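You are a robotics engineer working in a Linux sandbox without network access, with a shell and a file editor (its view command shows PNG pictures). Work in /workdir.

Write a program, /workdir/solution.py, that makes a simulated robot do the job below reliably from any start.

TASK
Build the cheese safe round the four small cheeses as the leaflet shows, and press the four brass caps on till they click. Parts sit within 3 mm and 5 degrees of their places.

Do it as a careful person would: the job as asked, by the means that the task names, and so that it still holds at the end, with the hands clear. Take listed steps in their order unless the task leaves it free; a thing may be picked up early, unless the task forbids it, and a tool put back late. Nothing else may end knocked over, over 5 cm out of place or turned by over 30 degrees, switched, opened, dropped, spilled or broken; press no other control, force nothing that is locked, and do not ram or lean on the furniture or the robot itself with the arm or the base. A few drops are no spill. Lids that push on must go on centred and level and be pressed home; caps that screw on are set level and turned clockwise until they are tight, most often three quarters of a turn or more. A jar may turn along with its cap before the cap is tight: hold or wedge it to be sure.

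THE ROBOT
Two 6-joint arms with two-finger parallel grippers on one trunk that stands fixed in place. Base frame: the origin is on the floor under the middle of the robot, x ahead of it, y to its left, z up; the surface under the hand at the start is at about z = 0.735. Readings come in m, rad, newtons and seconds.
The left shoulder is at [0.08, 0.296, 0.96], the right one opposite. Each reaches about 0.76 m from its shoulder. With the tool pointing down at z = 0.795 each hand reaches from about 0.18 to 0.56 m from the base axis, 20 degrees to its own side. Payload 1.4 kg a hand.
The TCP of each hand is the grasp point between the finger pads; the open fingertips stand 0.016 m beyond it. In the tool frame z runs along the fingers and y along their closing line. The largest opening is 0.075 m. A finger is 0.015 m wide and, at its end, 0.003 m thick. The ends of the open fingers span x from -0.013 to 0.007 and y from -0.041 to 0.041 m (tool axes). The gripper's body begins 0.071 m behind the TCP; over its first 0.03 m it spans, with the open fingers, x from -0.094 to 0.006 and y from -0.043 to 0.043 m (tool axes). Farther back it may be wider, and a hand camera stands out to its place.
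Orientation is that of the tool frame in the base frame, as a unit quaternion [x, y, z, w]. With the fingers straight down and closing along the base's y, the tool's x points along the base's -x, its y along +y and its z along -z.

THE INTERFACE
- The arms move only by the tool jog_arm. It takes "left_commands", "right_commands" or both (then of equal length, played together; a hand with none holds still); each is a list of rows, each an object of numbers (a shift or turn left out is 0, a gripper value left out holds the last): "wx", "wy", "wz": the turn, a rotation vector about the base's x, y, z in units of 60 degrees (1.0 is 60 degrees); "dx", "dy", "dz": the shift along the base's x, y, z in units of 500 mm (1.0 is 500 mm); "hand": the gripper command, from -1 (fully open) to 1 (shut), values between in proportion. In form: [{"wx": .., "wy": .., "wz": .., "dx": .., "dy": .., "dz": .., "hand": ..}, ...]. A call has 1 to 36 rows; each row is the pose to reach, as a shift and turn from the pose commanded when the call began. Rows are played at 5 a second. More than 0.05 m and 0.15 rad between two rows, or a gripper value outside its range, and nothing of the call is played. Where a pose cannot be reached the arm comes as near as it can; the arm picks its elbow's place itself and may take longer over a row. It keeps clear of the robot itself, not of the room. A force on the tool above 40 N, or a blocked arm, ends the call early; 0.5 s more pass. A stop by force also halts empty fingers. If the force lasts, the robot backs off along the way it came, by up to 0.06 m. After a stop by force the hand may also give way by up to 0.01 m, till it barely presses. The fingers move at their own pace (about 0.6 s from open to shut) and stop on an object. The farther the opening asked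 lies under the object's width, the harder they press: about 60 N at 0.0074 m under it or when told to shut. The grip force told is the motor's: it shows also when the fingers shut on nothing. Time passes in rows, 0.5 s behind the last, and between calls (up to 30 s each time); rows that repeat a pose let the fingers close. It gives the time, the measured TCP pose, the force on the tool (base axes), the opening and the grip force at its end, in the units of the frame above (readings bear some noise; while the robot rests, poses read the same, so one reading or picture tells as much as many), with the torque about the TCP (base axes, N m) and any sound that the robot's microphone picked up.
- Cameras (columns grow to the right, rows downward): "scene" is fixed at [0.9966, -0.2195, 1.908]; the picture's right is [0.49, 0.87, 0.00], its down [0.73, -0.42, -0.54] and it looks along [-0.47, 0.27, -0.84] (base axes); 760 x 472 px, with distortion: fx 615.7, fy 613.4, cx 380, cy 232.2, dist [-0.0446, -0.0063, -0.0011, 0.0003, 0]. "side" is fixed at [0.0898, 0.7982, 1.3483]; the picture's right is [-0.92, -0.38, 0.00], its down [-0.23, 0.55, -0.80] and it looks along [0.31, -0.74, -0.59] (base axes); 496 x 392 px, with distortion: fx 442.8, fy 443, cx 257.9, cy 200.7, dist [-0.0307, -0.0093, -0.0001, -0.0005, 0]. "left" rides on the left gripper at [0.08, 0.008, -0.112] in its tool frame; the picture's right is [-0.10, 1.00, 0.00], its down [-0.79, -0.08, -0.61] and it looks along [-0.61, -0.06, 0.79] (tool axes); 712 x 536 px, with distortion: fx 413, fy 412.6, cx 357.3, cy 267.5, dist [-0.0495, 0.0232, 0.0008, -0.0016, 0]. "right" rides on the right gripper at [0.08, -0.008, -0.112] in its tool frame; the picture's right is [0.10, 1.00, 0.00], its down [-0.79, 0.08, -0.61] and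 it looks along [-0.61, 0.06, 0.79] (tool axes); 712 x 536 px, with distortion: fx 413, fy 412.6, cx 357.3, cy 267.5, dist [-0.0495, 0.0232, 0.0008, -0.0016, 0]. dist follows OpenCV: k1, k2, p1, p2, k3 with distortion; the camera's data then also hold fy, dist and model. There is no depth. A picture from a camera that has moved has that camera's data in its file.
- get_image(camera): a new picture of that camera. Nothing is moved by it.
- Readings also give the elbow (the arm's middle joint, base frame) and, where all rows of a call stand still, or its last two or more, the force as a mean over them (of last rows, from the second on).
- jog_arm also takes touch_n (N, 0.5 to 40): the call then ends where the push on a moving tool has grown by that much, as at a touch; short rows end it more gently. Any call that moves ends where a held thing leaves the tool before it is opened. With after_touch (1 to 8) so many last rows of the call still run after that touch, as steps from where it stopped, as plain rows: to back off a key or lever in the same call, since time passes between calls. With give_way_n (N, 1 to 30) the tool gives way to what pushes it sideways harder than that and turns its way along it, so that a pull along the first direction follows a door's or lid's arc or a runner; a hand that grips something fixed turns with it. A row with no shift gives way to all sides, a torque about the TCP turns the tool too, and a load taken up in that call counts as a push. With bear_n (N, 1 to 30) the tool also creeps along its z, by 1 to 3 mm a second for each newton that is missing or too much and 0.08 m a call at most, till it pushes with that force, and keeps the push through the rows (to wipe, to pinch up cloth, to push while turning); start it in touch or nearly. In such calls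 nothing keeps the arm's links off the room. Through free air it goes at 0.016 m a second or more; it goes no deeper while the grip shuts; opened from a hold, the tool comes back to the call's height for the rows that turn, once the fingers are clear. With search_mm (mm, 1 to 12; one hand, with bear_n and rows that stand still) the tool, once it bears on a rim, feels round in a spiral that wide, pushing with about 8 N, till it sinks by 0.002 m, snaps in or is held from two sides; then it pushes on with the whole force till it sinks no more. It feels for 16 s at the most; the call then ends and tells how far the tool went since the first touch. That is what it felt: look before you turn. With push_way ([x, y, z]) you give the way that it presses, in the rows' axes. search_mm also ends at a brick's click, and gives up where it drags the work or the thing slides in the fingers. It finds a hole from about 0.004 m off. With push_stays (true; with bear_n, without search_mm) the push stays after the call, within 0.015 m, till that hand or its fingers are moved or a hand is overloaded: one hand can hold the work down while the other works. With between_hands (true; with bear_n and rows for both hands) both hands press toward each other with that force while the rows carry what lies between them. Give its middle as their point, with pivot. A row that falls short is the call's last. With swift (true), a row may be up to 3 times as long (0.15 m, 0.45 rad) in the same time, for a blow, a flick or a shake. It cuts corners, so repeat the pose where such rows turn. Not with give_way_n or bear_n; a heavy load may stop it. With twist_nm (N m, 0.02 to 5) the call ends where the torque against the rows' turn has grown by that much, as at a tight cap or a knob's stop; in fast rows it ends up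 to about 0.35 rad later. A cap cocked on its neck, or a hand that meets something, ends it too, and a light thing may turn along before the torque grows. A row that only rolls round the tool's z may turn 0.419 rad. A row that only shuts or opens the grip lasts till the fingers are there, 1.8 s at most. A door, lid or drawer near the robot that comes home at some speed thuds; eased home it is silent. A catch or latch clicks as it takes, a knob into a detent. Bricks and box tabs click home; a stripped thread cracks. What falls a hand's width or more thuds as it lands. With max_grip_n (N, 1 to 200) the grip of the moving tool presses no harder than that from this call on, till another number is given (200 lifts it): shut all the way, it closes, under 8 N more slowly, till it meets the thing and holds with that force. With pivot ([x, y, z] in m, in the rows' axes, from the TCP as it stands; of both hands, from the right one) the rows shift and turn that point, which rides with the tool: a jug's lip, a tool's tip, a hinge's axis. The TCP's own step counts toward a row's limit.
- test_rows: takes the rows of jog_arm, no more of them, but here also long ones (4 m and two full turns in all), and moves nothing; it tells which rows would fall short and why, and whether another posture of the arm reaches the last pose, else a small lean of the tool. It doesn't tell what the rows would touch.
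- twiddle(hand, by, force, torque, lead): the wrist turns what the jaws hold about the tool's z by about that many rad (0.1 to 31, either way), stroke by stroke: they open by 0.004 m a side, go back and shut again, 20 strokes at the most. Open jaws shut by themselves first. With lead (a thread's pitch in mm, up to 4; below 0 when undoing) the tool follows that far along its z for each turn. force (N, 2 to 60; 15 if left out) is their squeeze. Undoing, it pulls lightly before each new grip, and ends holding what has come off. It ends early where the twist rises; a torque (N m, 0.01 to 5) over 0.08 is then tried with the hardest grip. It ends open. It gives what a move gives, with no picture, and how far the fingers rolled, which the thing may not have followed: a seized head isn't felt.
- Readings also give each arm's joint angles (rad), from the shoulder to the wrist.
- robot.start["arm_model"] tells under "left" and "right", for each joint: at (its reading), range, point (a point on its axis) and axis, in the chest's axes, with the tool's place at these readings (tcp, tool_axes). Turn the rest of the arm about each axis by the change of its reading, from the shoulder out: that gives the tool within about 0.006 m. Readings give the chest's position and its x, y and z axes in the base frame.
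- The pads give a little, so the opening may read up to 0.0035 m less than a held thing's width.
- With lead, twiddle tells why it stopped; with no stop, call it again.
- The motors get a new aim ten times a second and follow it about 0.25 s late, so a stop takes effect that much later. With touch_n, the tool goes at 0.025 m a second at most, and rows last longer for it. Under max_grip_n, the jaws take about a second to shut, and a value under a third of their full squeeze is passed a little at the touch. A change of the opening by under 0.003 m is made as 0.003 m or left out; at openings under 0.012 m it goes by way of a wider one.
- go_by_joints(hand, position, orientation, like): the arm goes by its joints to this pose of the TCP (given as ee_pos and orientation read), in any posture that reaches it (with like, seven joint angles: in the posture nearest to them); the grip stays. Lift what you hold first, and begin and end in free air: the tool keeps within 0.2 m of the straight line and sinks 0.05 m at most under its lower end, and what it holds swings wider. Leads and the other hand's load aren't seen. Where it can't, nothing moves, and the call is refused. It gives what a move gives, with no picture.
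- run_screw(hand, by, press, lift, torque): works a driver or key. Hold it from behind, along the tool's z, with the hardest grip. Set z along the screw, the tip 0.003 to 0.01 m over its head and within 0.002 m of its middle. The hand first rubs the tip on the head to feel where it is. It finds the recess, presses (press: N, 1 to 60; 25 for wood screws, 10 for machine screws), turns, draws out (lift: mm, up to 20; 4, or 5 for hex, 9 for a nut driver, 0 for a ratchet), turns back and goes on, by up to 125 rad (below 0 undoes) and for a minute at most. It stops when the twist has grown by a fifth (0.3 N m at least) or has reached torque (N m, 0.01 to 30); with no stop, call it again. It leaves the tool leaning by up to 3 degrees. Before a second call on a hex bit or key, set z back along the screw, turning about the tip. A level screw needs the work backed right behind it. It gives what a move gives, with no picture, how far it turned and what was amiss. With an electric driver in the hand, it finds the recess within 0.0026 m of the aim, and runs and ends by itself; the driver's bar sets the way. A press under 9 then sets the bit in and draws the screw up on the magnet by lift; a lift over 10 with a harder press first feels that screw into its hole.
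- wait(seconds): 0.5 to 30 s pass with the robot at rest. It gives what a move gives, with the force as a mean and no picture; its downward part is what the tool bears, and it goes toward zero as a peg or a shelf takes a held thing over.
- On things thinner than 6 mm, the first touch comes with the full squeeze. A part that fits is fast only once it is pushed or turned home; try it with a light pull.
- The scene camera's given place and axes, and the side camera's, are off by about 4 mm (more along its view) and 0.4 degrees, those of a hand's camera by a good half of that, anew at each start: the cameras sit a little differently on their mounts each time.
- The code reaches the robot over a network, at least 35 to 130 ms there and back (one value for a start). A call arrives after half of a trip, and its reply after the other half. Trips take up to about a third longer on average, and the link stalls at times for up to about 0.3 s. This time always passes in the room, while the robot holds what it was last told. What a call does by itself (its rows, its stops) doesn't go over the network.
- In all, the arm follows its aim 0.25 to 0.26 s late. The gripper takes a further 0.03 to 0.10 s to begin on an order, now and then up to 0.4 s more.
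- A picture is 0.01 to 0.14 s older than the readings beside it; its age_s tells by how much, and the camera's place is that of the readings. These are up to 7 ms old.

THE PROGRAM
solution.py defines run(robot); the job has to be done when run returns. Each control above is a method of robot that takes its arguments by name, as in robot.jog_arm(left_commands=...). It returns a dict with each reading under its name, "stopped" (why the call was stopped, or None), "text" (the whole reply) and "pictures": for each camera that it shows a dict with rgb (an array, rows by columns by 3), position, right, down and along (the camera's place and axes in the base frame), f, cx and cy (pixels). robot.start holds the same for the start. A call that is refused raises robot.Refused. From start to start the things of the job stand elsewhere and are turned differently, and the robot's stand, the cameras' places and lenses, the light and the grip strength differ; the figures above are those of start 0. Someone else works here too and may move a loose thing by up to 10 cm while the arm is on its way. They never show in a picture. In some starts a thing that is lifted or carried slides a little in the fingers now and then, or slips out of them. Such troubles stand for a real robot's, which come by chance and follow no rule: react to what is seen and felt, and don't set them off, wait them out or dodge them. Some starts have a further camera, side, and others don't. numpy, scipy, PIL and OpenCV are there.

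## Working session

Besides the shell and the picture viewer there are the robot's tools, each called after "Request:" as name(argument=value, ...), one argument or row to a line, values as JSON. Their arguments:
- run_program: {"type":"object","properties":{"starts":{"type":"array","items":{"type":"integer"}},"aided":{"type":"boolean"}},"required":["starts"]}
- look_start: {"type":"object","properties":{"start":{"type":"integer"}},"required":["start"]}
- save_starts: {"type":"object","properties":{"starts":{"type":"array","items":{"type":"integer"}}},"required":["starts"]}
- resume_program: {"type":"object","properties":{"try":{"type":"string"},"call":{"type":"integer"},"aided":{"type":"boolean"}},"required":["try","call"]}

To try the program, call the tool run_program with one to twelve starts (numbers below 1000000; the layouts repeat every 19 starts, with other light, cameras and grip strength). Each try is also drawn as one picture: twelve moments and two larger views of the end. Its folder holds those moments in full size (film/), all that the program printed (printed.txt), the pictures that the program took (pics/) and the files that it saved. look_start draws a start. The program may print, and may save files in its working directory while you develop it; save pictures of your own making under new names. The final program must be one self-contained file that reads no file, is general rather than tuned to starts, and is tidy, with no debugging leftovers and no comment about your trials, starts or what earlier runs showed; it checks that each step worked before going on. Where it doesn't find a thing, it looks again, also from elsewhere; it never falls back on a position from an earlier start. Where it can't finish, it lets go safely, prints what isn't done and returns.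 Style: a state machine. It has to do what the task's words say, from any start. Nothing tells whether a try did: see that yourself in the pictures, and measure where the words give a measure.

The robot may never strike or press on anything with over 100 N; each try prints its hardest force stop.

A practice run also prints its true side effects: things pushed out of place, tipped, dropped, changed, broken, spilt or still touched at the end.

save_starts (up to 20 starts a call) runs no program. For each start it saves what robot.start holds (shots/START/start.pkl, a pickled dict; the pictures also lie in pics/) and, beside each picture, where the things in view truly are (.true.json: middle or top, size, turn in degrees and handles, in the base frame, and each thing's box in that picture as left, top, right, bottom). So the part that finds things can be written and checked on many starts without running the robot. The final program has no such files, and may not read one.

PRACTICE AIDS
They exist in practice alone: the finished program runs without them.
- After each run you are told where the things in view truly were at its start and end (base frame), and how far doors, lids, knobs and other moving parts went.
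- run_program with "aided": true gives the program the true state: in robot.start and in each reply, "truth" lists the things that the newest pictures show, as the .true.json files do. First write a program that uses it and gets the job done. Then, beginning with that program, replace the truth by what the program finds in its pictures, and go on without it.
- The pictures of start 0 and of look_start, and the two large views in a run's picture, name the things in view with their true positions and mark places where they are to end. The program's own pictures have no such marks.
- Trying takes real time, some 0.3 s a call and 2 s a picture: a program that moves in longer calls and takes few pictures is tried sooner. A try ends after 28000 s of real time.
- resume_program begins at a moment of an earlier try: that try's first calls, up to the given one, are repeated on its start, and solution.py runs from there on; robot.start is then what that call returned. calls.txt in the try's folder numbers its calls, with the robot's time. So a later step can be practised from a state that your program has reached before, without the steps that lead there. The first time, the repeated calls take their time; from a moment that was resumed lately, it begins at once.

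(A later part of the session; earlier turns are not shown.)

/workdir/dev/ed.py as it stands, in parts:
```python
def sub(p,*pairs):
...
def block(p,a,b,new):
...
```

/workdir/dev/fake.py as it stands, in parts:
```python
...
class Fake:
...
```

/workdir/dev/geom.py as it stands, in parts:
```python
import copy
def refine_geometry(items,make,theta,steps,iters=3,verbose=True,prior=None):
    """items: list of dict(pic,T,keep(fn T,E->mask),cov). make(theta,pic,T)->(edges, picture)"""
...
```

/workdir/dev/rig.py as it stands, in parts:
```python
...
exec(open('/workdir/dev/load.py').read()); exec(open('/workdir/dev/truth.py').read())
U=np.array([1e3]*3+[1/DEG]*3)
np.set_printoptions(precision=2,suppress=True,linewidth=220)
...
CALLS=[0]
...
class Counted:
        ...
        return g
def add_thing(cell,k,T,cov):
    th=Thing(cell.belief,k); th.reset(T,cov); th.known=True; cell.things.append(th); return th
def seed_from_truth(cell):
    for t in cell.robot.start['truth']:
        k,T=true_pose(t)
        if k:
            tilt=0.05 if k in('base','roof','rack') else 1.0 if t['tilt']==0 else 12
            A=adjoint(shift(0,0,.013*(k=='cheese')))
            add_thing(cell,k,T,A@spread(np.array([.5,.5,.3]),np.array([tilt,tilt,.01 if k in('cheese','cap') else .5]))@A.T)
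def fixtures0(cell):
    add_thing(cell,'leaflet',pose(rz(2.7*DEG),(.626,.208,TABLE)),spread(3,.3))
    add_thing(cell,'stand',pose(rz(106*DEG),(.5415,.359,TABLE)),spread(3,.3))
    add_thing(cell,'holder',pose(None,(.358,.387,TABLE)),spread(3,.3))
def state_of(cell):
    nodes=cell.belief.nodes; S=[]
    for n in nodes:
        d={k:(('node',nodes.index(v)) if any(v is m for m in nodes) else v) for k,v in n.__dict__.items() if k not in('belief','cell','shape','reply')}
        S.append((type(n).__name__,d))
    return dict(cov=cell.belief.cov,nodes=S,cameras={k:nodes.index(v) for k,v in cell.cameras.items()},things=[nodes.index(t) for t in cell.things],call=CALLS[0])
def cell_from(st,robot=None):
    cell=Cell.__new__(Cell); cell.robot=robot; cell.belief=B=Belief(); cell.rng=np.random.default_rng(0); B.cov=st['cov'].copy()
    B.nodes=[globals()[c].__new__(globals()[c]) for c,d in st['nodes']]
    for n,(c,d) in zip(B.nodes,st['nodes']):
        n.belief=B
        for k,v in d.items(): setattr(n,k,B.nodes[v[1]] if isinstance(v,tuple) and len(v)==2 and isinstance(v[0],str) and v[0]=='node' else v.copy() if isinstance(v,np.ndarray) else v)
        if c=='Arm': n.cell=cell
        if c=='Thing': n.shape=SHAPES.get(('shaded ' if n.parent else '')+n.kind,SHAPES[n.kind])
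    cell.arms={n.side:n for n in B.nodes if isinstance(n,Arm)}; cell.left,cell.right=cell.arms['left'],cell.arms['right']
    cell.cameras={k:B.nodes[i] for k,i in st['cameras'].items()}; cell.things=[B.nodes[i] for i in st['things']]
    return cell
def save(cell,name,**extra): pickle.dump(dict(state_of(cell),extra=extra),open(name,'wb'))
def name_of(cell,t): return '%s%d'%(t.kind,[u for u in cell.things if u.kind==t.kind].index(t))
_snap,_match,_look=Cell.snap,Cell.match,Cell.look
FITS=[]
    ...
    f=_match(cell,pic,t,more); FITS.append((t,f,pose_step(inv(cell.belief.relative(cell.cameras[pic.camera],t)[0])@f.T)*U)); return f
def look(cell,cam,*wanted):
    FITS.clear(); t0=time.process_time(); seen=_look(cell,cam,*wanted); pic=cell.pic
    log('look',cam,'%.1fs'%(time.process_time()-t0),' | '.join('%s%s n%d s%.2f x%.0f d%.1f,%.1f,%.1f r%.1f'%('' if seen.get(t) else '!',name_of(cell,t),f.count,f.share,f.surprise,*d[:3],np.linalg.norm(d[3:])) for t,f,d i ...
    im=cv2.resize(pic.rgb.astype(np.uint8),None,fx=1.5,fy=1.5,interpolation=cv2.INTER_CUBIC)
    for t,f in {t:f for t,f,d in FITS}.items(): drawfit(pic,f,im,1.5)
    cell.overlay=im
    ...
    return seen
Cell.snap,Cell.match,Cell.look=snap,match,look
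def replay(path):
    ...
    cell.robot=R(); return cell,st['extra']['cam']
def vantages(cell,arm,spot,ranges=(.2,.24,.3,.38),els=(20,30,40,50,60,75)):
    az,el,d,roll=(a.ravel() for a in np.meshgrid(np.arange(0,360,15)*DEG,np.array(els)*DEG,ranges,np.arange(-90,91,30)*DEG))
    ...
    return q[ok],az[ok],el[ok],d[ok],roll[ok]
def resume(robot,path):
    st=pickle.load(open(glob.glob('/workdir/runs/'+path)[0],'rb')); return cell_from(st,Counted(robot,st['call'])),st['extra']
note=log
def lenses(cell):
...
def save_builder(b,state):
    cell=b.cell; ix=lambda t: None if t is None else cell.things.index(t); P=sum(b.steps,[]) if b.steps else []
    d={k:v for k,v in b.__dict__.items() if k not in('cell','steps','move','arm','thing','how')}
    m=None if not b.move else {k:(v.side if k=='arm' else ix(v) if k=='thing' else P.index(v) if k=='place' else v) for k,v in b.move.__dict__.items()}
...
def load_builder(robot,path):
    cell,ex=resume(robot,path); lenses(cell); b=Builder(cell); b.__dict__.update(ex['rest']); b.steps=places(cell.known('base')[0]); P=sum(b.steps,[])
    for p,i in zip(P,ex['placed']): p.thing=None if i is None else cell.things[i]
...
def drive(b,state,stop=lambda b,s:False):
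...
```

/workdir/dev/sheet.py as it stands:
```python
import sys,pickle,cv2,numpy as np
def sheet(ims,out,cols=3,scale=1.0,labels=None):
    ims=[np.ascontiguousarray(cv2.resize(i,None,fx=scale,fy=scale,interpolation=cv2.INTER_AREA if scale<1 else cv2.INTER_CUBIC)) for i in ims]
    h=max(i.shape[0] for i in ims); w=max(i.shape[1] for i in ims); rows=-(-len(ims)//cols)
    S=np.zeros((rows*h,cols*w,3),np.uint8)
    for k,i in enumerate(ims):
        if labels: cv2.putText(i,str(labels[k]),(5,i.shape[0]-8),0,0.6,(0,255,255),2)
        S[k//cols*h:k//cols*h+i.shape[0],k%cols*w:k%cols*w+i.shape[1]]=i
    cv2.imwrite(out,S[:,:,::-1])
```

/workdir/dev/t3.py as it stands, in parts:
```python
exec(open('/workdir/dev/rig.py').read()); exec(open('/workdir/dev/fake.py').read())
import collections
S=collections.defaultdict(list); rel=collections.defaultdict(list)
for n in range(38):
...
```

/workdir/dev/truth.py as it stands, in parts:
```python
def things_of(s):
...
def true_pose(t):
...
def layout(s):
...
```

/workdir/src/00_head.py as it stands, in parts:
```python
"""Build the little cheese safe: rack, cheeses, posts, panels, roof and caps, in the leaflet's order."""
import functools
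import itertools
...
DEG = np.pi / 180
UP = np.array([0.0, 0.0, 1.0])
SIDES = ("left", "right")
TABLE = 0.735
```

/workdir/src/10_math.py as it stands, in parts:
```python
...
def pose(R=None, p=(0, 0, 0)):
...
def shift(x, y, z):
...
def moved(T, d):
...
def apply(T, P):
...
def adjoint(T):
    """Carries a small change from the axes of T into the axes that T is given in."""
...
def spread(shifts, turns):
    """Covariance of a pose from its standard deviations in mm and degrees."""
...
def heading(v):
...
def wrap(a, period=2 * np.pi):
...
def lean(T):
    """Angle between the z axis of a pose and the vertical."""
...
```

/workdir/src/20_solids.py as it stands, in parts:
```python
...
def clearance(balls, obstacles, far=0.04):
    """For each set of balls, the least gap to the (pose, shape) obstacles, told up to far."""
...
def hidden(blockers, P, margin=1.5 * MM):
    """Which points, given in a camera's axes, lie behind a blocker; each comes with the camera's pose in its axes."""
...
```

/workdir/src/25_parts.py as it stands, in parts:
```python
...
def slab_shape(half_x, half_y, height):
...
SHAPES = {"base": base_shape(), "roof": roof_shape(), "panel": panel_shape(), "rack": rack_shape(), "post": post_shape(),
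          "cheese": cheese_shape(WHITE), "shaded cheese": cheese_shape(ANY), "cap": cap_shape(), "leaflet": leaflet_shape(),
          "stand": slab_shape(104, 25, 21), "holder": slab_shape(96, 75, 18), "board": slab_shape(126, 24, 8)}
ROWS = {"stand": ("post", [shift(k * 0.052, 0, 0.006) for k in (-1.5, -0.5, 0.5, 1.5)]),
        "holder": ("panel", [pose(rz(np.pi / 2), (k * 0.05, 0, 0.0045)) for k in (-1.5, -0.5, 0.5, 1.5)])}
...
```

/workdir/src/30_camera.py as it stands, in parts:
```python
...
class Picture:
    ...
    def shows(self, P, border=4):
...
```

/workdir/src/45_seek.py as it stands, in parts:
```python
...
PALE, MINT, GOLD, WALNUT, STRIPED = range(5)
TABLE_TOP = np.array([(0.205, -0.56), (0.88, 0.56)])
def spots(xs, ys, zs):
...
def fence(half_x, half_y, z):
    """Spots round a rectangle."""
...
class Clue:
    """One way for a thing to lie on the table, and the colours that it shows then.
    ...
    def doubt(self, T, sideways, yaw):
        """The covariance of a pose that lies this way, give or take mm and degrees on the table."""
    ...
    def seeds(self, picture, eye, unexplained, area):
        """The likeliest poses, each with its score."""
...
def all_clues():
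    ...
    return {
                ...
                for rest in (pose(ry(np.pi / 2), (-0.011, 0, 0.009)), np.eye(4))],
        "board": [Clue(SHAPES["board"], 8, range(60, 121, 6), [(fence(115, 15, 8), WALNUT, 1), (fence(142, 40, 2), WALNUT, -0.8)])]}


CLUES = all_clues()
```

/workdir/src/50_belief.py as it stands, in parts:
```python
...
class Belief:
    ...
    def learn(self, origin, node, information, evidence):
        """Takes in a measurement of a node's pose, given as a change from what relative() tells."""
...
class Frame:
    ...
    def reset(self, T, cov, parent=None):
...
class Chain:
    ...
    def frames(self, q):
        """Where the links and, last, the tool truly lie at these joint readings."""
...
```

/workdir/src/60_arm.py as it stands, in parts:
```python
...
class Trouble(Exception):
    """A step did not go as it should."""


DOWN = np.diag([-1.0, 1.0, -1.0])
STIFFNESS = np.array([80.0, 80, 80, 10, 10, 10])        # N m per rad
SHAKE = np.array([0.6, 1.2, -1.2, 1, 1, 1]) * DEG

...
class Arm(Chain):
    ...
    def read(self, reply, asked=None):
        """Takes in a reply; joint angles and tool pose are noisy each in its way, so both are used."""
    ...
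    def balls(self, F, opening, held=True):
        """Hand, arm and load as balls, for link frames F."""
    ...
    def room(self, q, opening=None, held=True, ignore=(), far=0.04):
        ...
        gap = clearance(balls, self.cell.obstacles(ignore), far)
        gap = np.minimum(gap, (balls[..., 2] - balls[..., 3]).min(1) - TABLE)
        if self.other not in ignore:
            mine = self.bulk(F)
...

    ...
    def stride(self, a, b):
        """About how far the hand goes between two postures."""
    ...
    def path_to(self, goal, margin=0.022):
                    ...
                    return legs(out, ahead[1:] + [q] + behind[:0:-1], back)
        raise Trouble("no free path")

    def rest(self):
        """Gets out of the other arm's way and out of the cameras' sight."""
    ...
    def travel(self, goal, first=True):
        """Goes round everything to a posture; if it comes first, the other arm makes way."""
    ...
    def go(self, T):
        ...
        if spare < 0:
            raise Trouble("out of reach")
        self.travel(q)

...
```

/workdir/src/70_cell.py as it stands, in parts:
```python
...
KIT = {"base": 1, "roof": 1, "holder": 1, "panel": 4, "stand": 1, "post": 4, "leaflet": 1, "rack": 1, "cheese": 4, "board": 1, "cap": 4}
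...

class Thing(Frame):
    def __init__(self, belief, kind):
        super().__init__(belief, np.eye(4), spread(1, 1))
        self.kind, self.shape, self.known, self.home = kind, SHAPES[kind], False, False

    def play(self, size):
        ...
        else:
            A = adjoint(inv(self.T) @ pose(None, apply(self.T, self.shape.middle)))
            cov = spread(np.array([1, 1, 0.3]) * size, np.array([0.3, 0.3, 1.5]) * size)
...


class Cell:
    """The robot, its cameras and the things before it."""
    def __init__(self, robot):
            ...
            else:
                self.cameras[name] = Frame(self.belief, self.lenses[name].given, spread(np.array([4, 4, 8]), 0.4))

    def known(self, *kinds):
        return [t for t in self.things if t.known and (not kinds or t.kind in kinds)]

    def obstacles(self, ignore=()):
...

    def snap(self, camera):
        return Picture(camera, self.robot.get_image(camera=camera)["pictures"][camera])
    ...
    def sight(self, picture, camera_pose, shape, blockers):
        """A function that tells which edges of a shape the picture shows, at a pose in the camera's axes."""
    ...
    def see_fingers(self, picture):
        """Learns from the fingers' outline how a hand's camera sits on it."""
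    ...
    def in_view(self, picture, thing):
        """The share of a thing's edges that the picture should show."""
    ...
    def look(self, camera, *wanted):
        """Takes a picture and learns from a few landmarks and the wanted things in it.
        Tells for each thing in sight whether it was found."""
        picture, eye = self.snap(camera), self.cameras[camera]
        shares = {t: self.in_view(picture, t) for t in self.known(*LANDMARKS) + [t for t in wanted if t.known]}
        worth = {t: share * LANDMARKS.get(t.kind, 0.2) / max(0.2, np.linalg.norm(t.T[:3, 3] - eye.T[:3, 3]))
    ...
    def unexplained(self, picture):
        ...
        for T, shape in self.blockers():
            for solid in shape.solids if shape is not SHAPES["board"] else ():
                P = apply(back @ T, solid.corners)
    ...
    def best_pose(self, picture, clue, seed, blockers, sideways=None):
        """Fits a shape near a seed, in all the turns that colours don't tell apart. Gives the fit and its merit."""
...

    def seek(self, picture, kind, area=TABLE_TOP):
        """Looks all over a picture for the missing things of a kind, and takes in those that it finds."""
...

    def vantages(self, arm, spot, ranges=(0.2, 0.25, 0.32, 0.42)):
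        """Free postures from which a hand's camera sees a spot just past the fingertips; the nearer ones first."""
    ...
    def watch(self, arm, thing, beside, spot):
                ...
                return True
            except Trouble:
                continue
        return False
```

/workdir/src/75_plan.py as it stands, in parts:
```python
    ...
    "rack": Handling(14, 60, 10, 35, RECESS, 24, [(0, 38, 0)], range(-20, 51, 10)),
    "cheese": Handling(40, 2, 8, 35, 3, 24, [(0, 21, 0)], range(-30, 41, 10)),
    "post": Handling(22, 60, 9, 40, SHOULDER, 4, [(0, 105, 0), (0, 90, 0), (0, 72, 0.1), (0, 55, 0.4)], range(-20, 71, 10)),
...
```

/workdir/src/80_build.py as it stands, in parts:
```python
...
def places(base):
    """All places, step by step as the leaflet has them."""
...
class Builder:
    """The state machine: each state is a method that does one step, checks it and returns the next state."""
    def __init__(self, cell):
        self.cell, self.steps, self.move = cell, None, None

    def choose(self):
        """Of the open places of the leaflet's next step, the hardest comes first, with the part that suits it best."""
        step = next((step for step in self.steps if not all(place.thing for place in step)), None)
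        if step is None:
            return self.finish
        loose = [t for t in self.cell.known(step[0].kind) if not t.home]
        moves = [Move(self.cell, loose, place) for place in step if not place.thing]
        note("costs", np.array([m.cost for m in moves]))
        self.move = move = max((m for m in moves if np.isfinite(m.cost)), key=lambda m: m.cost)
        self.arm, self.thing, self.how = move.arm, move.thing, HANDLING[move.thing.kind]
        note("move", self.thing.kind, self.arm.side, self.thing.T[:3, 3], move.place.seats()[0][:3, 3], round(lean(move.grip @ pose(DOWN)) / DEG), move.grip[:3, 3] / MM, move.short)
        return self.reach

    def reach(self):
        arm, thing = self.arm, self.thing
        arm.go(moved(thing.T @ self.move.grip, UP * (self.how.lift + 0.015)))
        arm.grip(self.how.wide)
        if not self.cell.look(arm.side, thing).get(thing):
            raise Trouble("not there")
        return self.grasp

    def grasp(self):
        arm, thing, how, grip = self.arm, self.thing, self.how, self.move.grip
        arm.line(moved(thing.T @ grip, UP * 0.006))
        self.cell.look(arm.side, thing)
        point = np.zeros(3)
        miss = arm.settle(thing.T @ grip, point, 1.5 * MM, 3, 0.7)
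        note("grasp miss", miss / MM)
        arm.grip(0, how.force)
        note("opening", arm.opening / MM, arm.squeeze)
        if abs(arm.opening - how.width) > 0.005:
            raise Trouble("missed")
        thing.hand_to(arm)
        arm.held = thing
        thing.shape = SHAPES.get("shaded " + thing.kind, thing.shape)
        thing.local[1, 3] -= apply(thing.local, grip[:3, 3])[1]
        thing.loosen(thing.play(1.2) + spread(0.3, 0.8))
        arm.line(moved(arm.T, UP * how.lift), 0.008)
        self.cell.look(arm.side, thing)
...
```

```bash
cd /workdir; cat dev/load.py; cat solution.py; ls runs | tail -8; ls start0/pics; cat shots/0/pics/*scene*.true.json | head -c 1500
```

```text
import glob,sys,pickle,os,json,time
sys.path.insert(0,'/workdir/dev')
for _f in sorted(glob.glob('/workdir/src/*.py')):
    exec(compile(open(_f).read(),_f,'exec'))
from sheet import sheet
from zoom import crop
np.set_printoptions(precision=3,suppress=True,linewidth=200)
def dots(im,uv,col,s=1,r=1):
    for u in uv:
        if abs(u).max()<3000: cv2.circle(im,tuple((((u+.5)*s-.5)*16).astype(int)),int(r*16),col,-1,cv2.LINE_AA,4)
    return im
def drawfit(pic,f,im=None,s=1):
    if im is None: im=cv2.resize(pic.rgb.astype(np.uint8),None,fx=s,fy=s,interpolation=cv2.INTER_CUBIC)
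    if f.count:
        uv=pic.project(apply(f.T,f.edges[:,AT])); dots(im,uv[f.found],(0,255,0),s); dots(im,uv[~f.found],(255,0,0),s)
    return im
exec(open('/workdir/dev/rig.py').read())
def run(robot):
    cell=Cell(Counted(robot)); seed_from_truth(cell); fixtures0(cell); L,R=cell.left,cell.right
    for s in SIDES:
        pic=cell.snap(s); log(cell.see_fingers(pic).share)
    cell.look('scene',*cell.known()); cell.look('side',*cell.known())
    R.travel(R.joints_for(tool_pose([0.3,-0.05,0.93],0.5))[0]); cell.look('right')
    R.travel(R.joints_for(tool_pose([0.4,-0.1,0.9],0.8,.4))[0]); cell.look('right')
    L.travel(L.joints_for(tool_pose([0.45,0.15,0.92],0))[0]); cell.look('left')
    b=Builder(cell); b.steps=places(cell.known('base')[0])
    drive(b,b.choose,lambda b,s:s==b.choose and all(p.thing for p in b.steps[2]))
014_start0
015_start0
016_start0
017_start0
017_start19
018_start0
019_start0
020_start0
000_left.json
000_left.png
000_right.json
000_right.png
000_scene.json
000_scene.png
000_side.json
000_side.png
{"time_s": 0.0, "things": [{"name": "marble base", "centre": [0.436, 0.126, 0.749], "size": [0.18, 0.18, 0.028], "yaw": -87.0, "tilt": 0, "foot_top_z": [0.735, 0.763], "box": [335, 215, 451, 321]}, {"name": "grooved post", "centre": [0.52, 0.434, 0.815], "size": [0.022, 0.022, 0.148], "yaw": -74.0, "tilt": 0, "foot_top_z": [0.741, 0.889], "box": [529, 196, 549, 238]}, {"name": "grooved post", "centre": [0.534, 0.384, 0.815], "size": [0.022, 0.022, 0.148], "yaw": -74.0, "tilt": 0, "foot_top_z": [0.741, 0.889], "box": [514, 211, 534, 252]}, {"name": "grooved post", "centre": [0.549, 0.334, 0.815], "size": [0.022, 0.022, 0.148], "yaw": -74.0, "tilt": 0, "foot_top_z": [0.741, 0.889], "box": [499, 227, 519, 267]}, {"name": "grooved post", "centre": [0.563,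 0.285, 0.815], "size": [0.022, 0.022, 0.148], "yaw": -74.0, "tilt": 0, "foot_top_z": [0.741, 0.889], "box": [481, 243, 503, 283]}, {"name": "slatted rack", "centre": [0.519, -0.046, 0.759], "size": [0.111, 0.111, 0.049], "yaw": 92.0, "tilt": 0, "foot_top_z": [0.735, 0.784], "box": [303, 302, 377, 372]}, {"name": "small round cheese", "centre": [0.248, 0.254, 0.753], "size": [0.041, 0.04, 0.026], "yaw": -24.0, "tilt": 19, "foot_top_z": [0.732, 0.774], "box": [390, 173, 408, 190]}, {"name": "small round cheese", "centre": [0.248, 0.171, 0.752], "size": [0.041, 0.04, 0.026], "yaw": 14.0, "tilt": 17, "foot_top_z": [0.733, 0.772], "box": [359, 187, 377, 205]}, {"name": "small round cheese", "centre": [0.29, 0.104, 0.756], "size": [0.
```

View /workdir/start0/pics/000_scene.png

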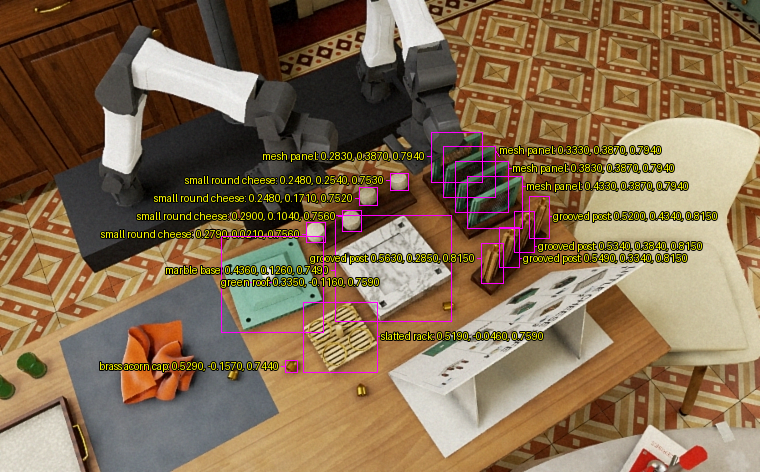

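View /workdir/start0/pics/000_side.png

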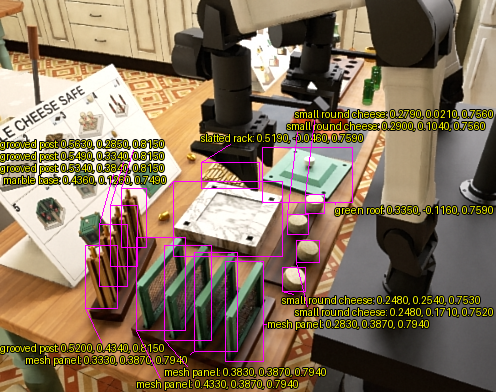

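```bash
cd /workdir; cat > /tmp/e.py <<'EOF'
exec(open('/workdir/dev/ed.py').read())
sub('25_parts.py',(''', "holder": slab_shape(96, 75, 18), "board": slab_shape(126, 24, 8)}''',''', "holder": slab_shape(96, 75, 18)}'''))
sub('45_seek.py',(''',
        "board": [Clue(SHAPES["board"], 8, range(60, 121, 6), [(fence(115, 15, 8), WALNUT, 1), (fence(142, 40, 2), WALNUT, -0.8)])]}''','}'))
sub('60_arm.py',('''        gap = np.minimum(gap, (balls[..., 2] - balls[..., 3]).min(1) - TABLE)
''','''        gap = np.minimum(gap, (balls[..., 2] - balls[..., 3] - self.cell.floor(balls)).min(1))
'''))
block('70_cell.py','KIT = {','class Thing','''KIT = {"base": 1, "roof": 1, "holder": 1, "panel": 4, "stand": 1, "post": 4, "leaflet": 1, "rack": 1, "cheese": 4, "cap": 4}
TURNS = {SHAPES["rack"]: (range(0, 180, 30), 8), SHAPES["cap"]: (range(0, 360, 45), 16), SHAPES["cheese"]: ((0,), 0.1),
         SHAPES["leaflet"]: ((-4, 0, 4), 3)}
LANDMARKS = {"base": 3.0, "roof": 2.0, "panel": 1.0, "rack": 0.8, "post": 0.5}      # how surely each is fitted
PATCHES = spots(np.arange(0.23, 0.84, 0.05), np.arange(-0.5, 0.51, 0.05), TABLE + 0.01)
CHART = np.stack(np.meshgrid(np.arange(120) * 0.01, np.arange(200) * 0.01 - 1, indexing="ij"), -1)


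''')
sub('70_cell.py',('''        self.kind, self.shape, self.known, self.home = kind, SHAPES[kind], False, False
''','''        self.kind, self.shape = kind, SHAPES[kind]
        self.known = self.sure = self.home = False          # found, seen from near by, in its place

    @property
    def middle(self):
        return apply(self.T, self.shape.middle)
'''),
('''            A = adjoint(inv(self.T) @ pose(None, apply(self.T, self.shape.middle)))''','''            A = adjoint(inv(self.T) @ pose(None, self.middle))'''),
('''spread(np.array([4, 4, 8]), 0.4))
''','''spread(np.array([4, 4, 8]), 0.4))
        self.decoys, self.unseen = [], np.ones(len(PATCHES), bool)
        self.chart()
'''),
('''    def snap(self, camera):''','''    def chart(self):
        """Sets how low the arms may go. They keep high until the tall things are known, and always away from the kit."""
        sure = [t for t in self.known() if t.sure]
        self.ground = np.full(CHART.shape[:2], 0.16)
        if {"holder", "stand"} <= {t.kind for t in sure}:
            away = np.min([np.linalg.norm(CHART - t.middle[:2], axis=-1) - t.shape.radius for t in sure], 0)
            self.ground = np.clip(away - 0.1, 0, 0.16)
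        if "leaflet" not in {t.kind for t in sure}:
            self.ground = self.ground + 3 * np.maximum(CHART[..., 0] - 0.6, 0)

    def floor(self, P):
        i, j = (np.clip((P[..., k] - CHART[0, 0, k]) / 0.01, 0, CHART.shape[k] - 1).astype(int) for k in (0, 1))
        return TABLE + self.ground[i, j]

    def snap(self, camera):'''),
('''        """Takes a picture and learns from a few landmarks and the wanted things in it.
        Tells for each thing in sight whether it was found."""
        picture, eye = self.snap(camera), self.cameras[camera]
''','''        return self.study(self.snap(camera), *wanted)

    def study(self, picture, *wanted):
        """Learns from a few landmarks and the wanted things in a picture. Tells for each in sight whether it was found."""
        eye = self.cameras[picture.camera]
'''),
(''' if shape is not SHAPES["board"] else ():''',':'))
block('70_cell.py','    def seek(self','    def vantages','''    def near(self, picture, thing):
        return np.linalg.norm(thing.middle - self.cameras[picture.camera].T[:3, 3]) < 0.4 + 1.2 * thing.shape.radius

    def seek(self, picture, kind):
        """Looks all over a picture for the missing things of a kind, and takes in those that it finds."""
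        missing = [t for t in self.things if t.kind == kind and not t.known]
        if not missing or kind not in CLUES:
            return
        eye, unexplained, blockers, found = self.cameras[picture.camera].T, self.unexplained(picture), self.blockers(), []
        for clue in CLUES[kind]:
            for score, seed in clue.seeds(picture, eye, unexplained, TABLE_TOP)[:len(missing) + 3]:
                merit, T = self.best_pose(picture, clue, seed, blockers)
                if merit > 0.55:
                    found.append((merit + 0.5 * score, T, clue))
        for merit, T, clue in sorted(found, key=lambda entry: -entry[0]):
            middle = apply(T, clue.shape.middle)
            core = apply(T, clue.shape.middle + 0.7 * (clue.shape.balls[:, :3] - clue.shape.middle))
            decoy = any(k == kind and picture.camera not in trusted and np.linalg.norm(middle - spot) < 0.02
                        for k, spot, trusted in self.decoys)
            if missing and not decoy and clearance(np.c_[core, 0 * core[:, 0]][None], self.obstacles())[0] > 0:
                self.take_in(picture, missing.pop(0), clue, T)
                note("  found", kind, middle, round(merit, 2))

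    def take_in(self, picture, thing, clue, T):
        """Enters a thing that has been found."""
        eye = self.cameras[picture.camera]
        thing.reset(T, clue.doubt(T, 15, 12))
        fit = Fit(picture, self.sight(picture, eye.T, clue.shape, self.blockers()), inv(eye.T) @ T, clue.doubt(T, 2, 2), self.rng,
                  clue.shape.rough)
        if fit.count:
            self.belief.learn(eye, thing, fit.information, fit.evidence)
        thing.shape, thing.known, thing.sure = clue.shape, True, False
        if self.near(picture, thing) and fit.share > 0.7 and self.in_view(picture, thing) > 0.6:
            self.confirm(thing)

    def confirm(self, thing):
        """A thing has been seen from near by. The parts that stand in it now count one by one."""
        thing.shape, thing.sure = SHAPES[thing.kind], True
        kind, poses = ROWS.get(thing.kind, (None, ()))
        for part, local in zip((t for t in self.things if t.kind == kind), poses):
            part.reset(local, spread(np.array([0.7, 0.7, 0.4]), 0.6), thing)
            part.known = part.sure = True

    def lose(self, thing):
        thing.known = thing.sure = False
        self.unseen[:] = True

    def scan(self, picture):
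        """Takes stock in a picture: checks what was only seen from afar, and seeks what is missing."""
        eye = self.cameras[picture.camera]
        guessed = [t for t in self.known() if not t.sure and self.near(picture, t) and self.in_view(picture, t) > 0.6]
        seen = self.study(picture, *(t for t in guessed if t.kind not in ("rack", "cheese", "cap")))
        if np.trace(self.belief.doubt(None, eye)[3:, 3:]) > (1.5 * DEG) ** 2 and self.known("base"):
            return
        for thing in guessed:
            if seen.get(thing) and thing.kind != "rack":
                self.confirm(thing)
            else:
                thing.known = False
                self.decoys.append((thing.kind, thing.middle, SIDES))
                note("  again", thing.kind, thing.middle)
        for kind in KIT:
            self.seek(picture, kind)
        if picture.camera in SIDES:
            self.unseen &= ~self.in_sight(self.arms[picture.camera], self.arms[picture.camera].q, PATCHES)
        self.chart()

    def in_sight(self, arm, q, P, but=None):
        """Which points a hand's camera sees well from a posture."""
        eye = arm.frames(q)[-1] @ self.cameras[arm.side].local
        P = apply(inv(eye), P)
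        good = self.lenses[arm.side].shows(P, 25) & (np.linalg.norm(P, axis=1) < 0.4 + (1.2 * but.shape.radius if but else 0.1))
        good[good] = ~hidden([(inv(T) @ eye, shape) for T, shape in self.blockers(but, {arm: q})], P[good])
        return good

    def glance(self, spot, thing=None, arms=None):
        """Brings an empty hand to where its camera sees a spot, or a thing there, and most of what else is in doubt."""
        guessed = [t for t in self.known() if not t.sure]
        others = np.vstack([PATCHES[self.unseen], *(t.middle + UP * t.shape.radius for t in guessed)])
        worth = np.r_[np.full(self.unseen.sum(), 0.01), np.full(len(guessed), 0.15)]
        own = apply(thing.T, thing.shape.balls[::1 + len(thing.shape.balls) // 40, :3]) if thing else spot[None]
        marks = [t for t in self.known("base", "roof") if t is not thing]
        views = []
        for arm in arms or [arm for arm in self.arms.values() if not arm.held]:
            for q in self.vantages(arm, spot, (0.3, 0.36) if thing is None or thing.shape.radius < 0.1 else (0.36, 0.46))[:40]:
                merit = 4 * self.in_sight(arm, q, own, thing).mean() + self.in_sight(arm, q, others) @ worth - arm.stride(arm.q, q)
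                merit += 0.5 * max((self.in_sight(arm, q, t.T[:3, 3] + 0.08 * np.c_[CORNERS, (0.3,) * 4], t).mean() for t in marks), default=0)
                views.append((merit, arm, q))
        for _, arm, q in sorted(views, key=lambda view: -view[0])[:4]:
            try:
                arm.travel(q)
            except NoWay:
                continue
            return self.scan(self.snap(arm.side))

''')
sub('60_arm.py',('''    """A step did not go as it should."""
''','''    """A step did not go as it should."""


class NoWay(Trouble):
    """A move could not be planned; nothing has moved."""
'''),('raise Trouble("no free path")','raise NoWay("no free path")'),('''            raise Trouble("out of reach")
        self.travel''','''            raise NoWay("out of reach")
        self.travel'''))
sub('70_cell.py',('''            except Trouble:
                continue
        return False''','''            except NoWay:
                continue
        return False'''))
sub('75_plan.py',('[(0, 21, 0)], range(-30, 41, 10))','[(0, 24, 0)], range(-30, 41, 10))'))
sub('80_build.py',('''        self.cell, self.steps, self.move = cell, None, None
''','''        self.cell, self.steps, self.move = cell, None, None
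        self.glances = collections.Counter()

    def begin(self):
        """Takes stock with the fixed cameras, and lets each hand's camera find its bearings on the base."""
        cell = self.cell
        for name, picture in cell.lenses.items():
            if name in SIDES:
                cell.see_fingers(picture)
        for name in sorted(cell.lenses, key=lambda name: (name in SIDES, name)):
            cell.scan(cell.lenses[name])
        return self.overview

    def overview(self):
        """With both arms out of the way, the fixed cameras look for what is missing."""
        cell = self.cell
        for arm in cell.arms.values():
            arm.rest()
        for name in cell.lenses:
            if name not in SIDES:
                cell.scan(cell.snap(name))
        for arm in cell.arms.values():
            for base in cell.known("base"):
                cell.glance(base.middle, base, [arm])
        return self.survey

    def survey(self):
        """The hands' cameras look closely at what is only guessed, and all over the table for what is missing."""
        cell = self.cell
        guessed = [t for t in cell.known() if not t.sure and self.glances[t] < 4]
        if guessed:
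            self.glances[guessed[0]] += 1
            cell.glance(guessed[0].middle, guessed[0])
        elif len(cell.known()) < len(cell.things) and cell.unseen.any():
            k = np.argmin(np.linalg.norm(PATCHES - (0.45, 0, TABLE), axis=1) + ~cell.unseen)
            cell.glance(PATCHES[k])
            cell.unseen[k] = False
        else:
            self.steps = self.steps or places(cell.known("base")[0])
            return self.choose
        return self.survey
'''))
sub('00_head.py',('import functools','import collections\nimport functools'))
EOF
python3 /tmp/e.py
cat > /tmp/e2.py <<'EOF'
exec(open('/workdir/dev/ed.py').read())
R='/workdir/dev/rig.py'
block(R,'def add_thing','def state_of','''def add_thing(cell,k,T,cov):
    th=next(t for t in cell.things if t.kind==k and not t.known); th.reset(T,cov); th.known=th.sure=True; cell.chart(); return th
def seed_from_truth(cell):
    for t in cell.robot.start['truth']:
        k,T=true_pose(t)
        if k:
            tilt=0.05 if k in('base','roof','rack') else 1.0 if t['tilt']==0 else 12
            A=adjoint(shift(0,0,.013*(k=='cheese')))
            add_thing(cell,k,T,A@spread(np.array([.5,.5,.3]),np.array([tilt,tilt,.01 if k in('cheese','cap') else .5]))@A.T)
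ALLSHAPES=list(SHAPES.values())+[c.shape for v in CLUES.values() for c in v]
''')
sub(R,("""        S.append((type(n).__name__,d))""","""        if hasattr(n,'shape'): d['shape']=ALLSHAPES.index(n.shape)
        S.append((type(n).__name__,d))"""),
("things=[nodes.index(t) for t in cell.things],call=CALLS[0])","things=[nodes.index(t) for t in cell.things],call=CALLS[0],more={k:v for k,v in cell.__dict__.items() if k in('decoys','unseen')})"),
("n.shape=SHAPES.get(('shaded ' if n.parent else '')+n.kind,SHAPES[n.kind])","n.shape=ALLSHAPES[n.shape]"),
("""for i in st['things']]
    return cell""","""for i in st['things']]
    cell.__dict__.update(copy.deepcopy(st['more'])); cell.chart(); lenses(cell)
    return cell"""),
("_snap,_match,_look=Cell.snap,Cell.match,Cell.look","_snap,_match,_study=Cell.snap,Cell.match,Cell.study"),
("""def look(cell,cam,*wanted):
    FITS.clear(); t0=time.process_time(); seen=_look(cell,cam,*wanted); pic=cell.pic""","""def study(cell,pic,*wanted):
    FITS.clear(); t0=time.process_time(); seen=_study(cell,pic,*wanted); cam=pic.camera"""),
("Cell.snap,Cell.match,Cell.look=snap,match,look","Cell.snap,Cell.match,Cell.study=snap,match,study"),
("U=np.array","import copy\nU=np.array"),
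("if k not in('cell','steps','move','arm','thing','how')}","if k not in('cell','steps','move','arm','thing','how','glances')}"),
("b.steps=places(cell.known('base')[0]); P=sum(b.steps,[])","b.steps=places(cell.known('base')[0]) if ex['placed'] else None; P=sum(b.steps or [],[])"),
)
block(R,'def vantages(cell','def resume','')
s=open(R).read()+'''def compare(cell,n):
    D=layout(n%19); out=[]; B=cell.known('base')
    for k,c in KIT.items():
        K=cell.known(k)
        if len(K)<c: out.append('MISS %s x%d'%(k,c-len(K)))
        out+=['UNSURE '+k for t in K if not t.sure]
        for T in D.get(k,[]):
            if not K: continue
            m=SHAPES[k].middle; t=min(K,key=lambda t:np.linalg.norm(apply(t.T,m)-apply(T,m))); d=apply(t.T,m)-apply(T,m)
            if B: d-=(B[0].T[:3,3]-D['base'][0][:3,3])*[1,1,0]
            e=np.linalg.norm(d)*1000
            a=np.degrees(np.arccos(np.clip(t.T[:3,2]@T[:3,2],-1,1))) if k=='cap' else abs(lean(t.T)/DEG-[u['tilt'] for u in things_of(n%19) if 'cheese' in u['name'] and np.linalg.norm(u['centre']-apply(T,m))<.005][0]) if k=='cheese' else abs(wrap(heading(t.T[:3,0])-heading(T[:3,0]),np.pi if k in('rack','panel') else np.pi/2))/DEG
            if e>5 or a>(8 if k in('cap','cheese') else 2): out.append('%s e%.0f a%.0f'%(k,e,a))
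    return out
def which(cell):
    B=cell.known('base')[0].T[:2,3]; R=cell.known('roof')[0].T[:2,3]
    return min(range(19),key=lambda n:np.linalg.norm(layout(n)['base'][0][:2,3]-B)+np.linalg.norm(layout(n)['roof'][0][:2,3]-R))
'''
open(R,'w').write(s)
EOF
python3 /tmp/e2.py
cat > solution.py <<'EOF'
exec(open('/workdir/dev/rig.py').read())
def run(robot):
    cell=Cell(Counted(robot)); b=Builder(cell); t0=time.time()
    drive(b,b.begin,lambda b,s:s==b.choose or CALLS[0]>70)
    n=which(cell); print(n,CALLS[0],round(time.time()-t0),round(time.process_time()),compare(cell,n))
EOF
cat > dev/t.py <<'EOF'
exec(open('/workdir/dev/rig.py').read()); exec(open('/workdir/dev/fake.py').read()); save=lambda *a,**k:0
n=int(sys.argv[1]); F=Fake(n); cell=Cell(Counted(F)); b=Builder(cell)
t0=time.time(); b.begin(); print(time.time()-t0,compare(cell,n))
Cell.scan=lambda *a:0
b.overview(); print(time.time()-t0,F.rows)
EOF
OMP_NUM_THREADS=1 python3 dev/t.py 0
```

```text
[0] look scene 0.0s 
[0]   found base [0.44 0.13 0.75] 1.43
[0]   found roof [ 0.34 -0.12  0.76] 1.48
[0]   found holder [0.36 0.39 0.79] 1.28
[0]   found stand [0.54 0.36 0.81] 1.05
[0]   found leaflet [0.73 0.21 0.87] 1.3
[0]   found rack [ 0.52 -0.05  0.76] 1.1
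[0]   found cheese [0.25 0.25 0.75] 1.43
[0]   found cheese [0.28 0.02 0.75] 1.41
[0]   found cheese [0.25 0.17 0.75] 1.39
[0]   found cheese [0.29 0.1  0.75] 1.25
[0]   found cap [0.58 0.18 0.74] 1.38
[0]   found cap [ 0.54 -0.16  0.74] 1.37
[0]   found cap [ 0.65 -0.07  0.74] 1.34
[0]   found cap [ 0.5  -0.27  0.74] 1.3
[0] look side 0.1s base0 n282 s0.93 x1 d-5.3,2.2,0.4 r0.3 | roof0 n176 s0.64 x2 d1.0,-0.3,1.5 r0.1 | rack0 n131 s0.59 x0 d0.7,0.0,0.1 r0.1
[0] look left 0.2s base0 n232 s0.97 x3 d-8.6,-14.4,5.0 r5.0 | rack0 n276 s0.81 x1 d-0.2,-0.1,0.6 r0.1 | !roof0 n39 s0.51 x1 d-0.0,-0.2,0.4 r0.0 | holder0 n357 s0.80 x1 d0.1,0.2,0.7 r0.2
[0]   again cheese [0.28 0.02 0.75]
[0]   again cheese [0.29 0.1  0.75]
[0]   found cheese [0.29 0.11 0.76] 1.19
[0] look right 0.2s roof0 n165 s0.94 x2 d-20.2,2.1,-2.6 r4.5 | base0 n209 s0.95 x0 d-0.0,-0.1,-0.3 r0.1 | rack0 n304 s0.79 x0 d-0.0,0.0,-0.2 r0.1
[0]   again rack [ 0.52 -0.05  0.76]
[0]   again cheese [0.25 0.17 0.75]
[0]   found rack [ 0.52 -0.05  0.76] 1.11
[0]   found cheese [0.28 0.02 0.76] 1.43
[0]   found cheese [0.25 0.16 0.76] 1.42
5.5764970779418945 ['UNSURE stand', 'MISS post x4', 'UNSURE leaflet', 'UNSURE cheese', 'cheese e10 a0', 'cheese e11 a2', 'cheese e10 a4', 'UNSURE cap', 'UNSURE cap', 'UNSURE cap', 'UNSURE cap', 'cap e6 a121']
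6.148146152496338 80
```

Request:
run_program(
  starts=[0,1,2,3],
)

```text
start 0: the program ran to its end; ended at 52 s after 20 calls; force stops 0; side effects: none; picture: runs/021_start0/film.png
truly, at the start (base frame, m): marble base middle [0.436, 0.126, 0.749], turned -87.0 degrees; grooved post middle [0.52, 0.434, 0.815], turned -74.0 degrees; grooved post middle [0.534, 0.384, 0.815], turned -74.0 degrees; grooved post middle [0.549, 0.334, 0.815], turned -74.0 degrees; grooved post middle [0.563, 0.285, 0.815], turned -74.0 degrees; slatted rack middle [0.519, -0.046, 0.759], turned 92.0 degrees; small round cheese middle [0.248, 0.254, 0.753], turned -24.0 degrees; small round cheese middle [0.248, 0.171, 0.752], turned 14.0 degrees; small round cheese middle [0.29, 0.104, 0.756], turned 52.0 degrees; small round cheese middle [0.279, 0.021, 0.756], turned 78.0 degrees; mesh panel middle [0.283, 0.387, 0.794], turned -90.0 degrees; mesh panel middle [0.333, 0.387, 0.794], turned -90.0 degrees; mesh panel middle [0.383, 0.387, 0.794], turned -90.0 degrees; mesh panel middle [0.433, 0.387, 0.794], turned -90.0 degrees; green roof middle [0.335, -0.116, 0.759], turned -97.0 degrees; brass acorn cap middle [0.529, -0.157, 0.744], turned 120.0 degrees
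truly, at the end (base frame, m): marble base middle [0.436, 0.126, 0.749], turned -87.0 degrees; grooved post middle [0.52, 0.434, 0.815], turned -74.0 degrees; grooved post middle [0.534, 0.384, 0.815], turned -74.0 degrees; grooved post middle [0.549, 0.334, 0.815], turned -74.0 degrees; grooved post middle [0.563, 0.285, 0.815], turned -74.0 degrees; slatted rack middle [0.519, -0.046, 0.759], turned 92.0 degrees; small round cheese middle [0.248, 0.254, 0.753], turned -24.0 degrees; small round cheese middle [0.248, 0.171, 0.752], turned 14.0 degrees; small round cheese middle [0.29, 0.104, 0.756], turned 52.0 degrees; small round cheese middle [0.279, 0.021, 0.756], turned 78.0 degrees; mesh panel middle [0.283, 0.387, 0.794], turned -90.0 degrees; mesh panel middle [0.333, 0.387, 0.794], turned -90.0 degrees; mesh panel middle [0.383, 0.387, 0.794], turned -90.0 degrees; mesh panel middle [0.433, 0.387, 0.794], turned -90.0 degrees; green roof middle [0.335, -0.116, 0.759], turned -97.0 degrees; brass acorn cap middle [0.529, -0.157, 0.744], turned 120.0 degrees
0 20 59 13 ['cheese e10 a0', 'cheese e11 a2', 'cheese e10 a4']

start 1: the program ran to its end; ended at 71 s after 28 calls; force stops 0; side effects: none; picture: runs/021_start1/film.png
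truly, at the start (base frame, m): marble base middle [0.435, 0.042, 0.749], turned -91.0 degrees; grooved post middle [0.526, 0.342, 0.815], turned -91.0 degrees; grooved post middle [0.525, 0.29, 0.815], turned -91.0 degrees; grooved post middle [0.524, 0.238, 0.815], turned -91.0 degrees; grooved post middle [0.523, 0.186, 0.815], turned -91.0 degrees; slatted rack middle [0.505, -0.149, 0.759], turned -95.0 degrees; small round cheese middle [0.283, 0.152, 0.756], turned 168.0 degrees; small round cheese middle [0.264, 0.089, 0.756], turned -21.0 degrees; small round cheese middle [0.262, 0.019, 0.756], turned 49.0 degrees; small round cheese middle [0.261, -0.051, 0.756], turned 119.0 degrees; mesh panel middle [0.299, 0.28, 0.794], turned -91.0 degrees; mesh panel middle [0.348, 0.279, 0.794], turned -91.0 degrees; mesh panel middle [0.398, 0.277, 0.794], turned -91.0 degrees; mesh panel middle [0.448, 0.276, 0.794], turned -91.0 degrees; green roof middle [0.325, -0.205, 0.759], turned -92.0 degrees; brass acorn cap middle [0.58, -0.053, 0.744], turned 95.0 degrees
truly, at the end (base frame, m): marble base middle [0.435, 0.042, 0.749], turned -91.0 degrees; grooved post middle [0.526, 0.342, 0.815], turned -91.0 degrees; grooved post middle [0.525, 0.29, 0.815], turned -91.0 degrees; grooved post middle [0.524, 0.238, 0.815], turned -91.0 degrees; grooved post middle [0.523, 0.186, 0.815], turned -91.0 degrees; slatted rack middle [0.505, -0.149, 0.759], turned -95.0 degrees; small round cheese middle [0.283, 0.152, 0.756], turned 168.0 degrees; small round cheese middle [0.264, 0.089, 0.756], turned -21.0 degrees; small round cheese middle [0.262, 0.019, 0.756], turned 49.0 degrees; small round cheese middle [0.261, -0.051, 0.756], turned 119.0 degrees; mesh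 panel middle [0.299, 0.28, 0.794], turned -91.0 degrees; mesh panel middle [0.348, 0.279, 0.794], turned -91.0 degrees; mesh panel middle [0.398, 0.277, 0.794], turned -91.0 degrees; mesh panel middle [0.448, 0.276, 0.794], turned -91.0 degrees; green roof middle [0.325, -0.205, 0.759], turned -92.0 degrees; brass acorn cap middle [0.58, -0.053, 0.744], turned 95.0 degrees
1 28 78 18 ['cheese e10 a3', 'cheese e11 a3', 'cheese e9 a4', 'cap e1 a14']

start 2: the program ran to its end; ended at 81 s after 32 calls; force stops 0; side effects: none; picture: runs/021_start2/film.png
truly, at the start (base frame, m): marble base middle [0.481, 0.113, 0.749], turned -84.0 degrees; grooved post middle [0.578, 0.414, 0.815], turned -90.0 degrees; grooved post middle [0.579, 0.362, 0.815], turned -90.0 degrees; grooved post middle [0.579, 0.31, 0.815], turned -90.0 degrees; grooved post middle [0.579, 0.258, 0.815], turned -90.0 degrees; slatted rack middle [0.583, -0.072, 0.759], turned -86.0 degrees; small round cheese middle [0.629, 0.196, 0.748], turned 81.0 degrees; small round cheese middle [0.29, 0.213, 0.752], turned 36.0 degrees; small round cheese middle [0.33, 0.062, 0.756], turned 50.0 degrees; small round cheese middle [0.326, -0.088, 0.748], turned -2.0 degrees; mesh panel middle [0.353, 0.338, 0.794], turned -90.0 degrees; mesh panel middle [0.403, 0.338, 0.794], turned -90.0 degrees; mesh panel middle [0.453, 0.338, 0.794], turned -90.0 degrees; mesh panel middle [0.503, 0.338, 0.794], turned -90.0 degrees; green roof middle [0.398, -0.249, 0.759], turned -16.0 degrees; brass acorn cap middle [0.28, -0.028, 0.744], turned -12.0 degrees
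truly, at the end (base frame, m): marble base middle [0.481, 0.113, 0.749], turned -84.0 degrees; grooved post middle [0.578, 0.414, 0.815], turned -90.0 degrees; grooved post middle [0.579, 0.362, 0.815], turned -90.0 degrees; grooved post middle [0.579, 0.31, 0.815], turned -90.0 degrees; grooved post middle [0.579, 0.258, 0.815], turned -90.0 degrees; slatted rack middle [0.583, -0.072, 0.759], turned -86.0 degrees; small round cheese middle [0.629, 0.196, 0.748], turned 81.0 degrees; small round cheese middle [0.29, 0.213, 0.752], turned 36.0 degrees; small round cheese middle [0.33, 0.062, 0.756], turned 50.0 degrees; small round cheese middle [0.326, -0.088, 0.748], turned -2.0 degrees; mesh panel middle [0.353, 0.338, 0.794], turned -90.0 degrees; mesh panel middle [0.403, 0.338, 0.794], turned -90.0 degrees; mesh panel middle [0.453, 0.338, 0.794], turned -90.0 degrees; mesh panel middle [0.503, 0.338, 0.794], turned -90.0 degrees; green roof middle [0.398, -0.249, 0.759], turned -16.0 degrees; brass acorn cap middle [0.28, -0.028, 0.744], turned -12.0 degrees
2 32 90 22 ['cheese e9 a3', 'cheese e11 a2', 'cheese e8 a4', 'cheese e11 a3']

start 3: the program ran to its end; ended at 43 s after 18 calls; force stops 0; side effects: none; picture: runs/021_start3/film.png
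truly, at the start (base frame, m): marble base middle [0.482, 0.047, 0.749], turned -90.0 degrees; grooved post middle [0.613, 0.35, 0.815], turned -93.0 degrees; grooved post middle [0.611, 0.298, 0.815], turned -93.0 degrees; grooved post middle [0.608, 0.246, 0.815], turned -93.0 degrees; grooved post middle [0.606, 0.194, 0.815], turned -93.0 degrees; slatted rack middle [0.571, -0.136, 0.759], turned -90.0 degrees; small round cheese middle [0.353, 0.105, 0.756], turned -151.0 degrees; small round cheese middle [0.44, 0.175, 0.748], turned -174.0 degrees; small round cheese middle [0.305, 0.174, 0.756], turned 83.0 degrees; small round cheese middle [0.33, -0.058, 0.756], turned 120.0 degrees; mesh panel middle [0.333, 0.287, 0.794], turned -90.0 degrees; mesh panel middle [0.383, 0.287, 0.794], turned -90.0 degrees; mesh panel middle [0.433, 0.287, 0.794], turned -90.0 degrees; mesh panel middle [0.483, 0.287, 0.794], turned -90.0 degrees; green roof middle [0.408, -0.308, 0.759], turned 89.0 degrees; brass acorn cap middle [0.36, -0.129, 0.744], turned 23.0 degrees
truly, at the end (base frame, m): marble base middle [0.482, 0.047, 0.749], turned -90.0 degrees; grooved post middle [0.613, 0.35, 0.815], turned -93.0 degrees; grooved post middle [0.611, 0.298, 0.815], turned -93.0 degrees; grooved post middle [0.608, 0.246, 0.815], turned -93.0 degrees; grooved post middle [0.606, 0.194, 0.815], turned -93.0 degrees; slatted rack middle [0.571, -0.136, 0.759], turned -90.0 degrees; small round cheese middle [0.353, 0.105, 0.756], turned -151.0 degrees; small round cheese middle [0.44, 0.175, 0.748], turned -174.0 degrees; small round cheese middle [0.305, 0.174, 0.756], turned 83.0 degrees; small round cheese middle [0.33, -0.058, 0.756], turned 120.0 degrees; mesh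 panel middle [0.333, 0.287, 0.794], turned -90.0 degrees; mesh panel middle [0.383, 0.287, 0.794], turned -90.0 degrees; mesh panel middle [0.433, 0.287, 0.794], turned -90.0 degrees; mesh panel middle [0.483, 0.287, 0.794], turned -90.0 degrees; green roof middle [0.408, -0.308, 0.759], turned 89.0 degrees; brass acorn cap middle [0.465, -0.173, 0.744], turned -180.0 degrees
3 18 53 13 ['roof e11 a0', 'cheese e2 a14', 'cheese e11 a5', 'cheese e10 a5', 'cheese e13 a3']
```

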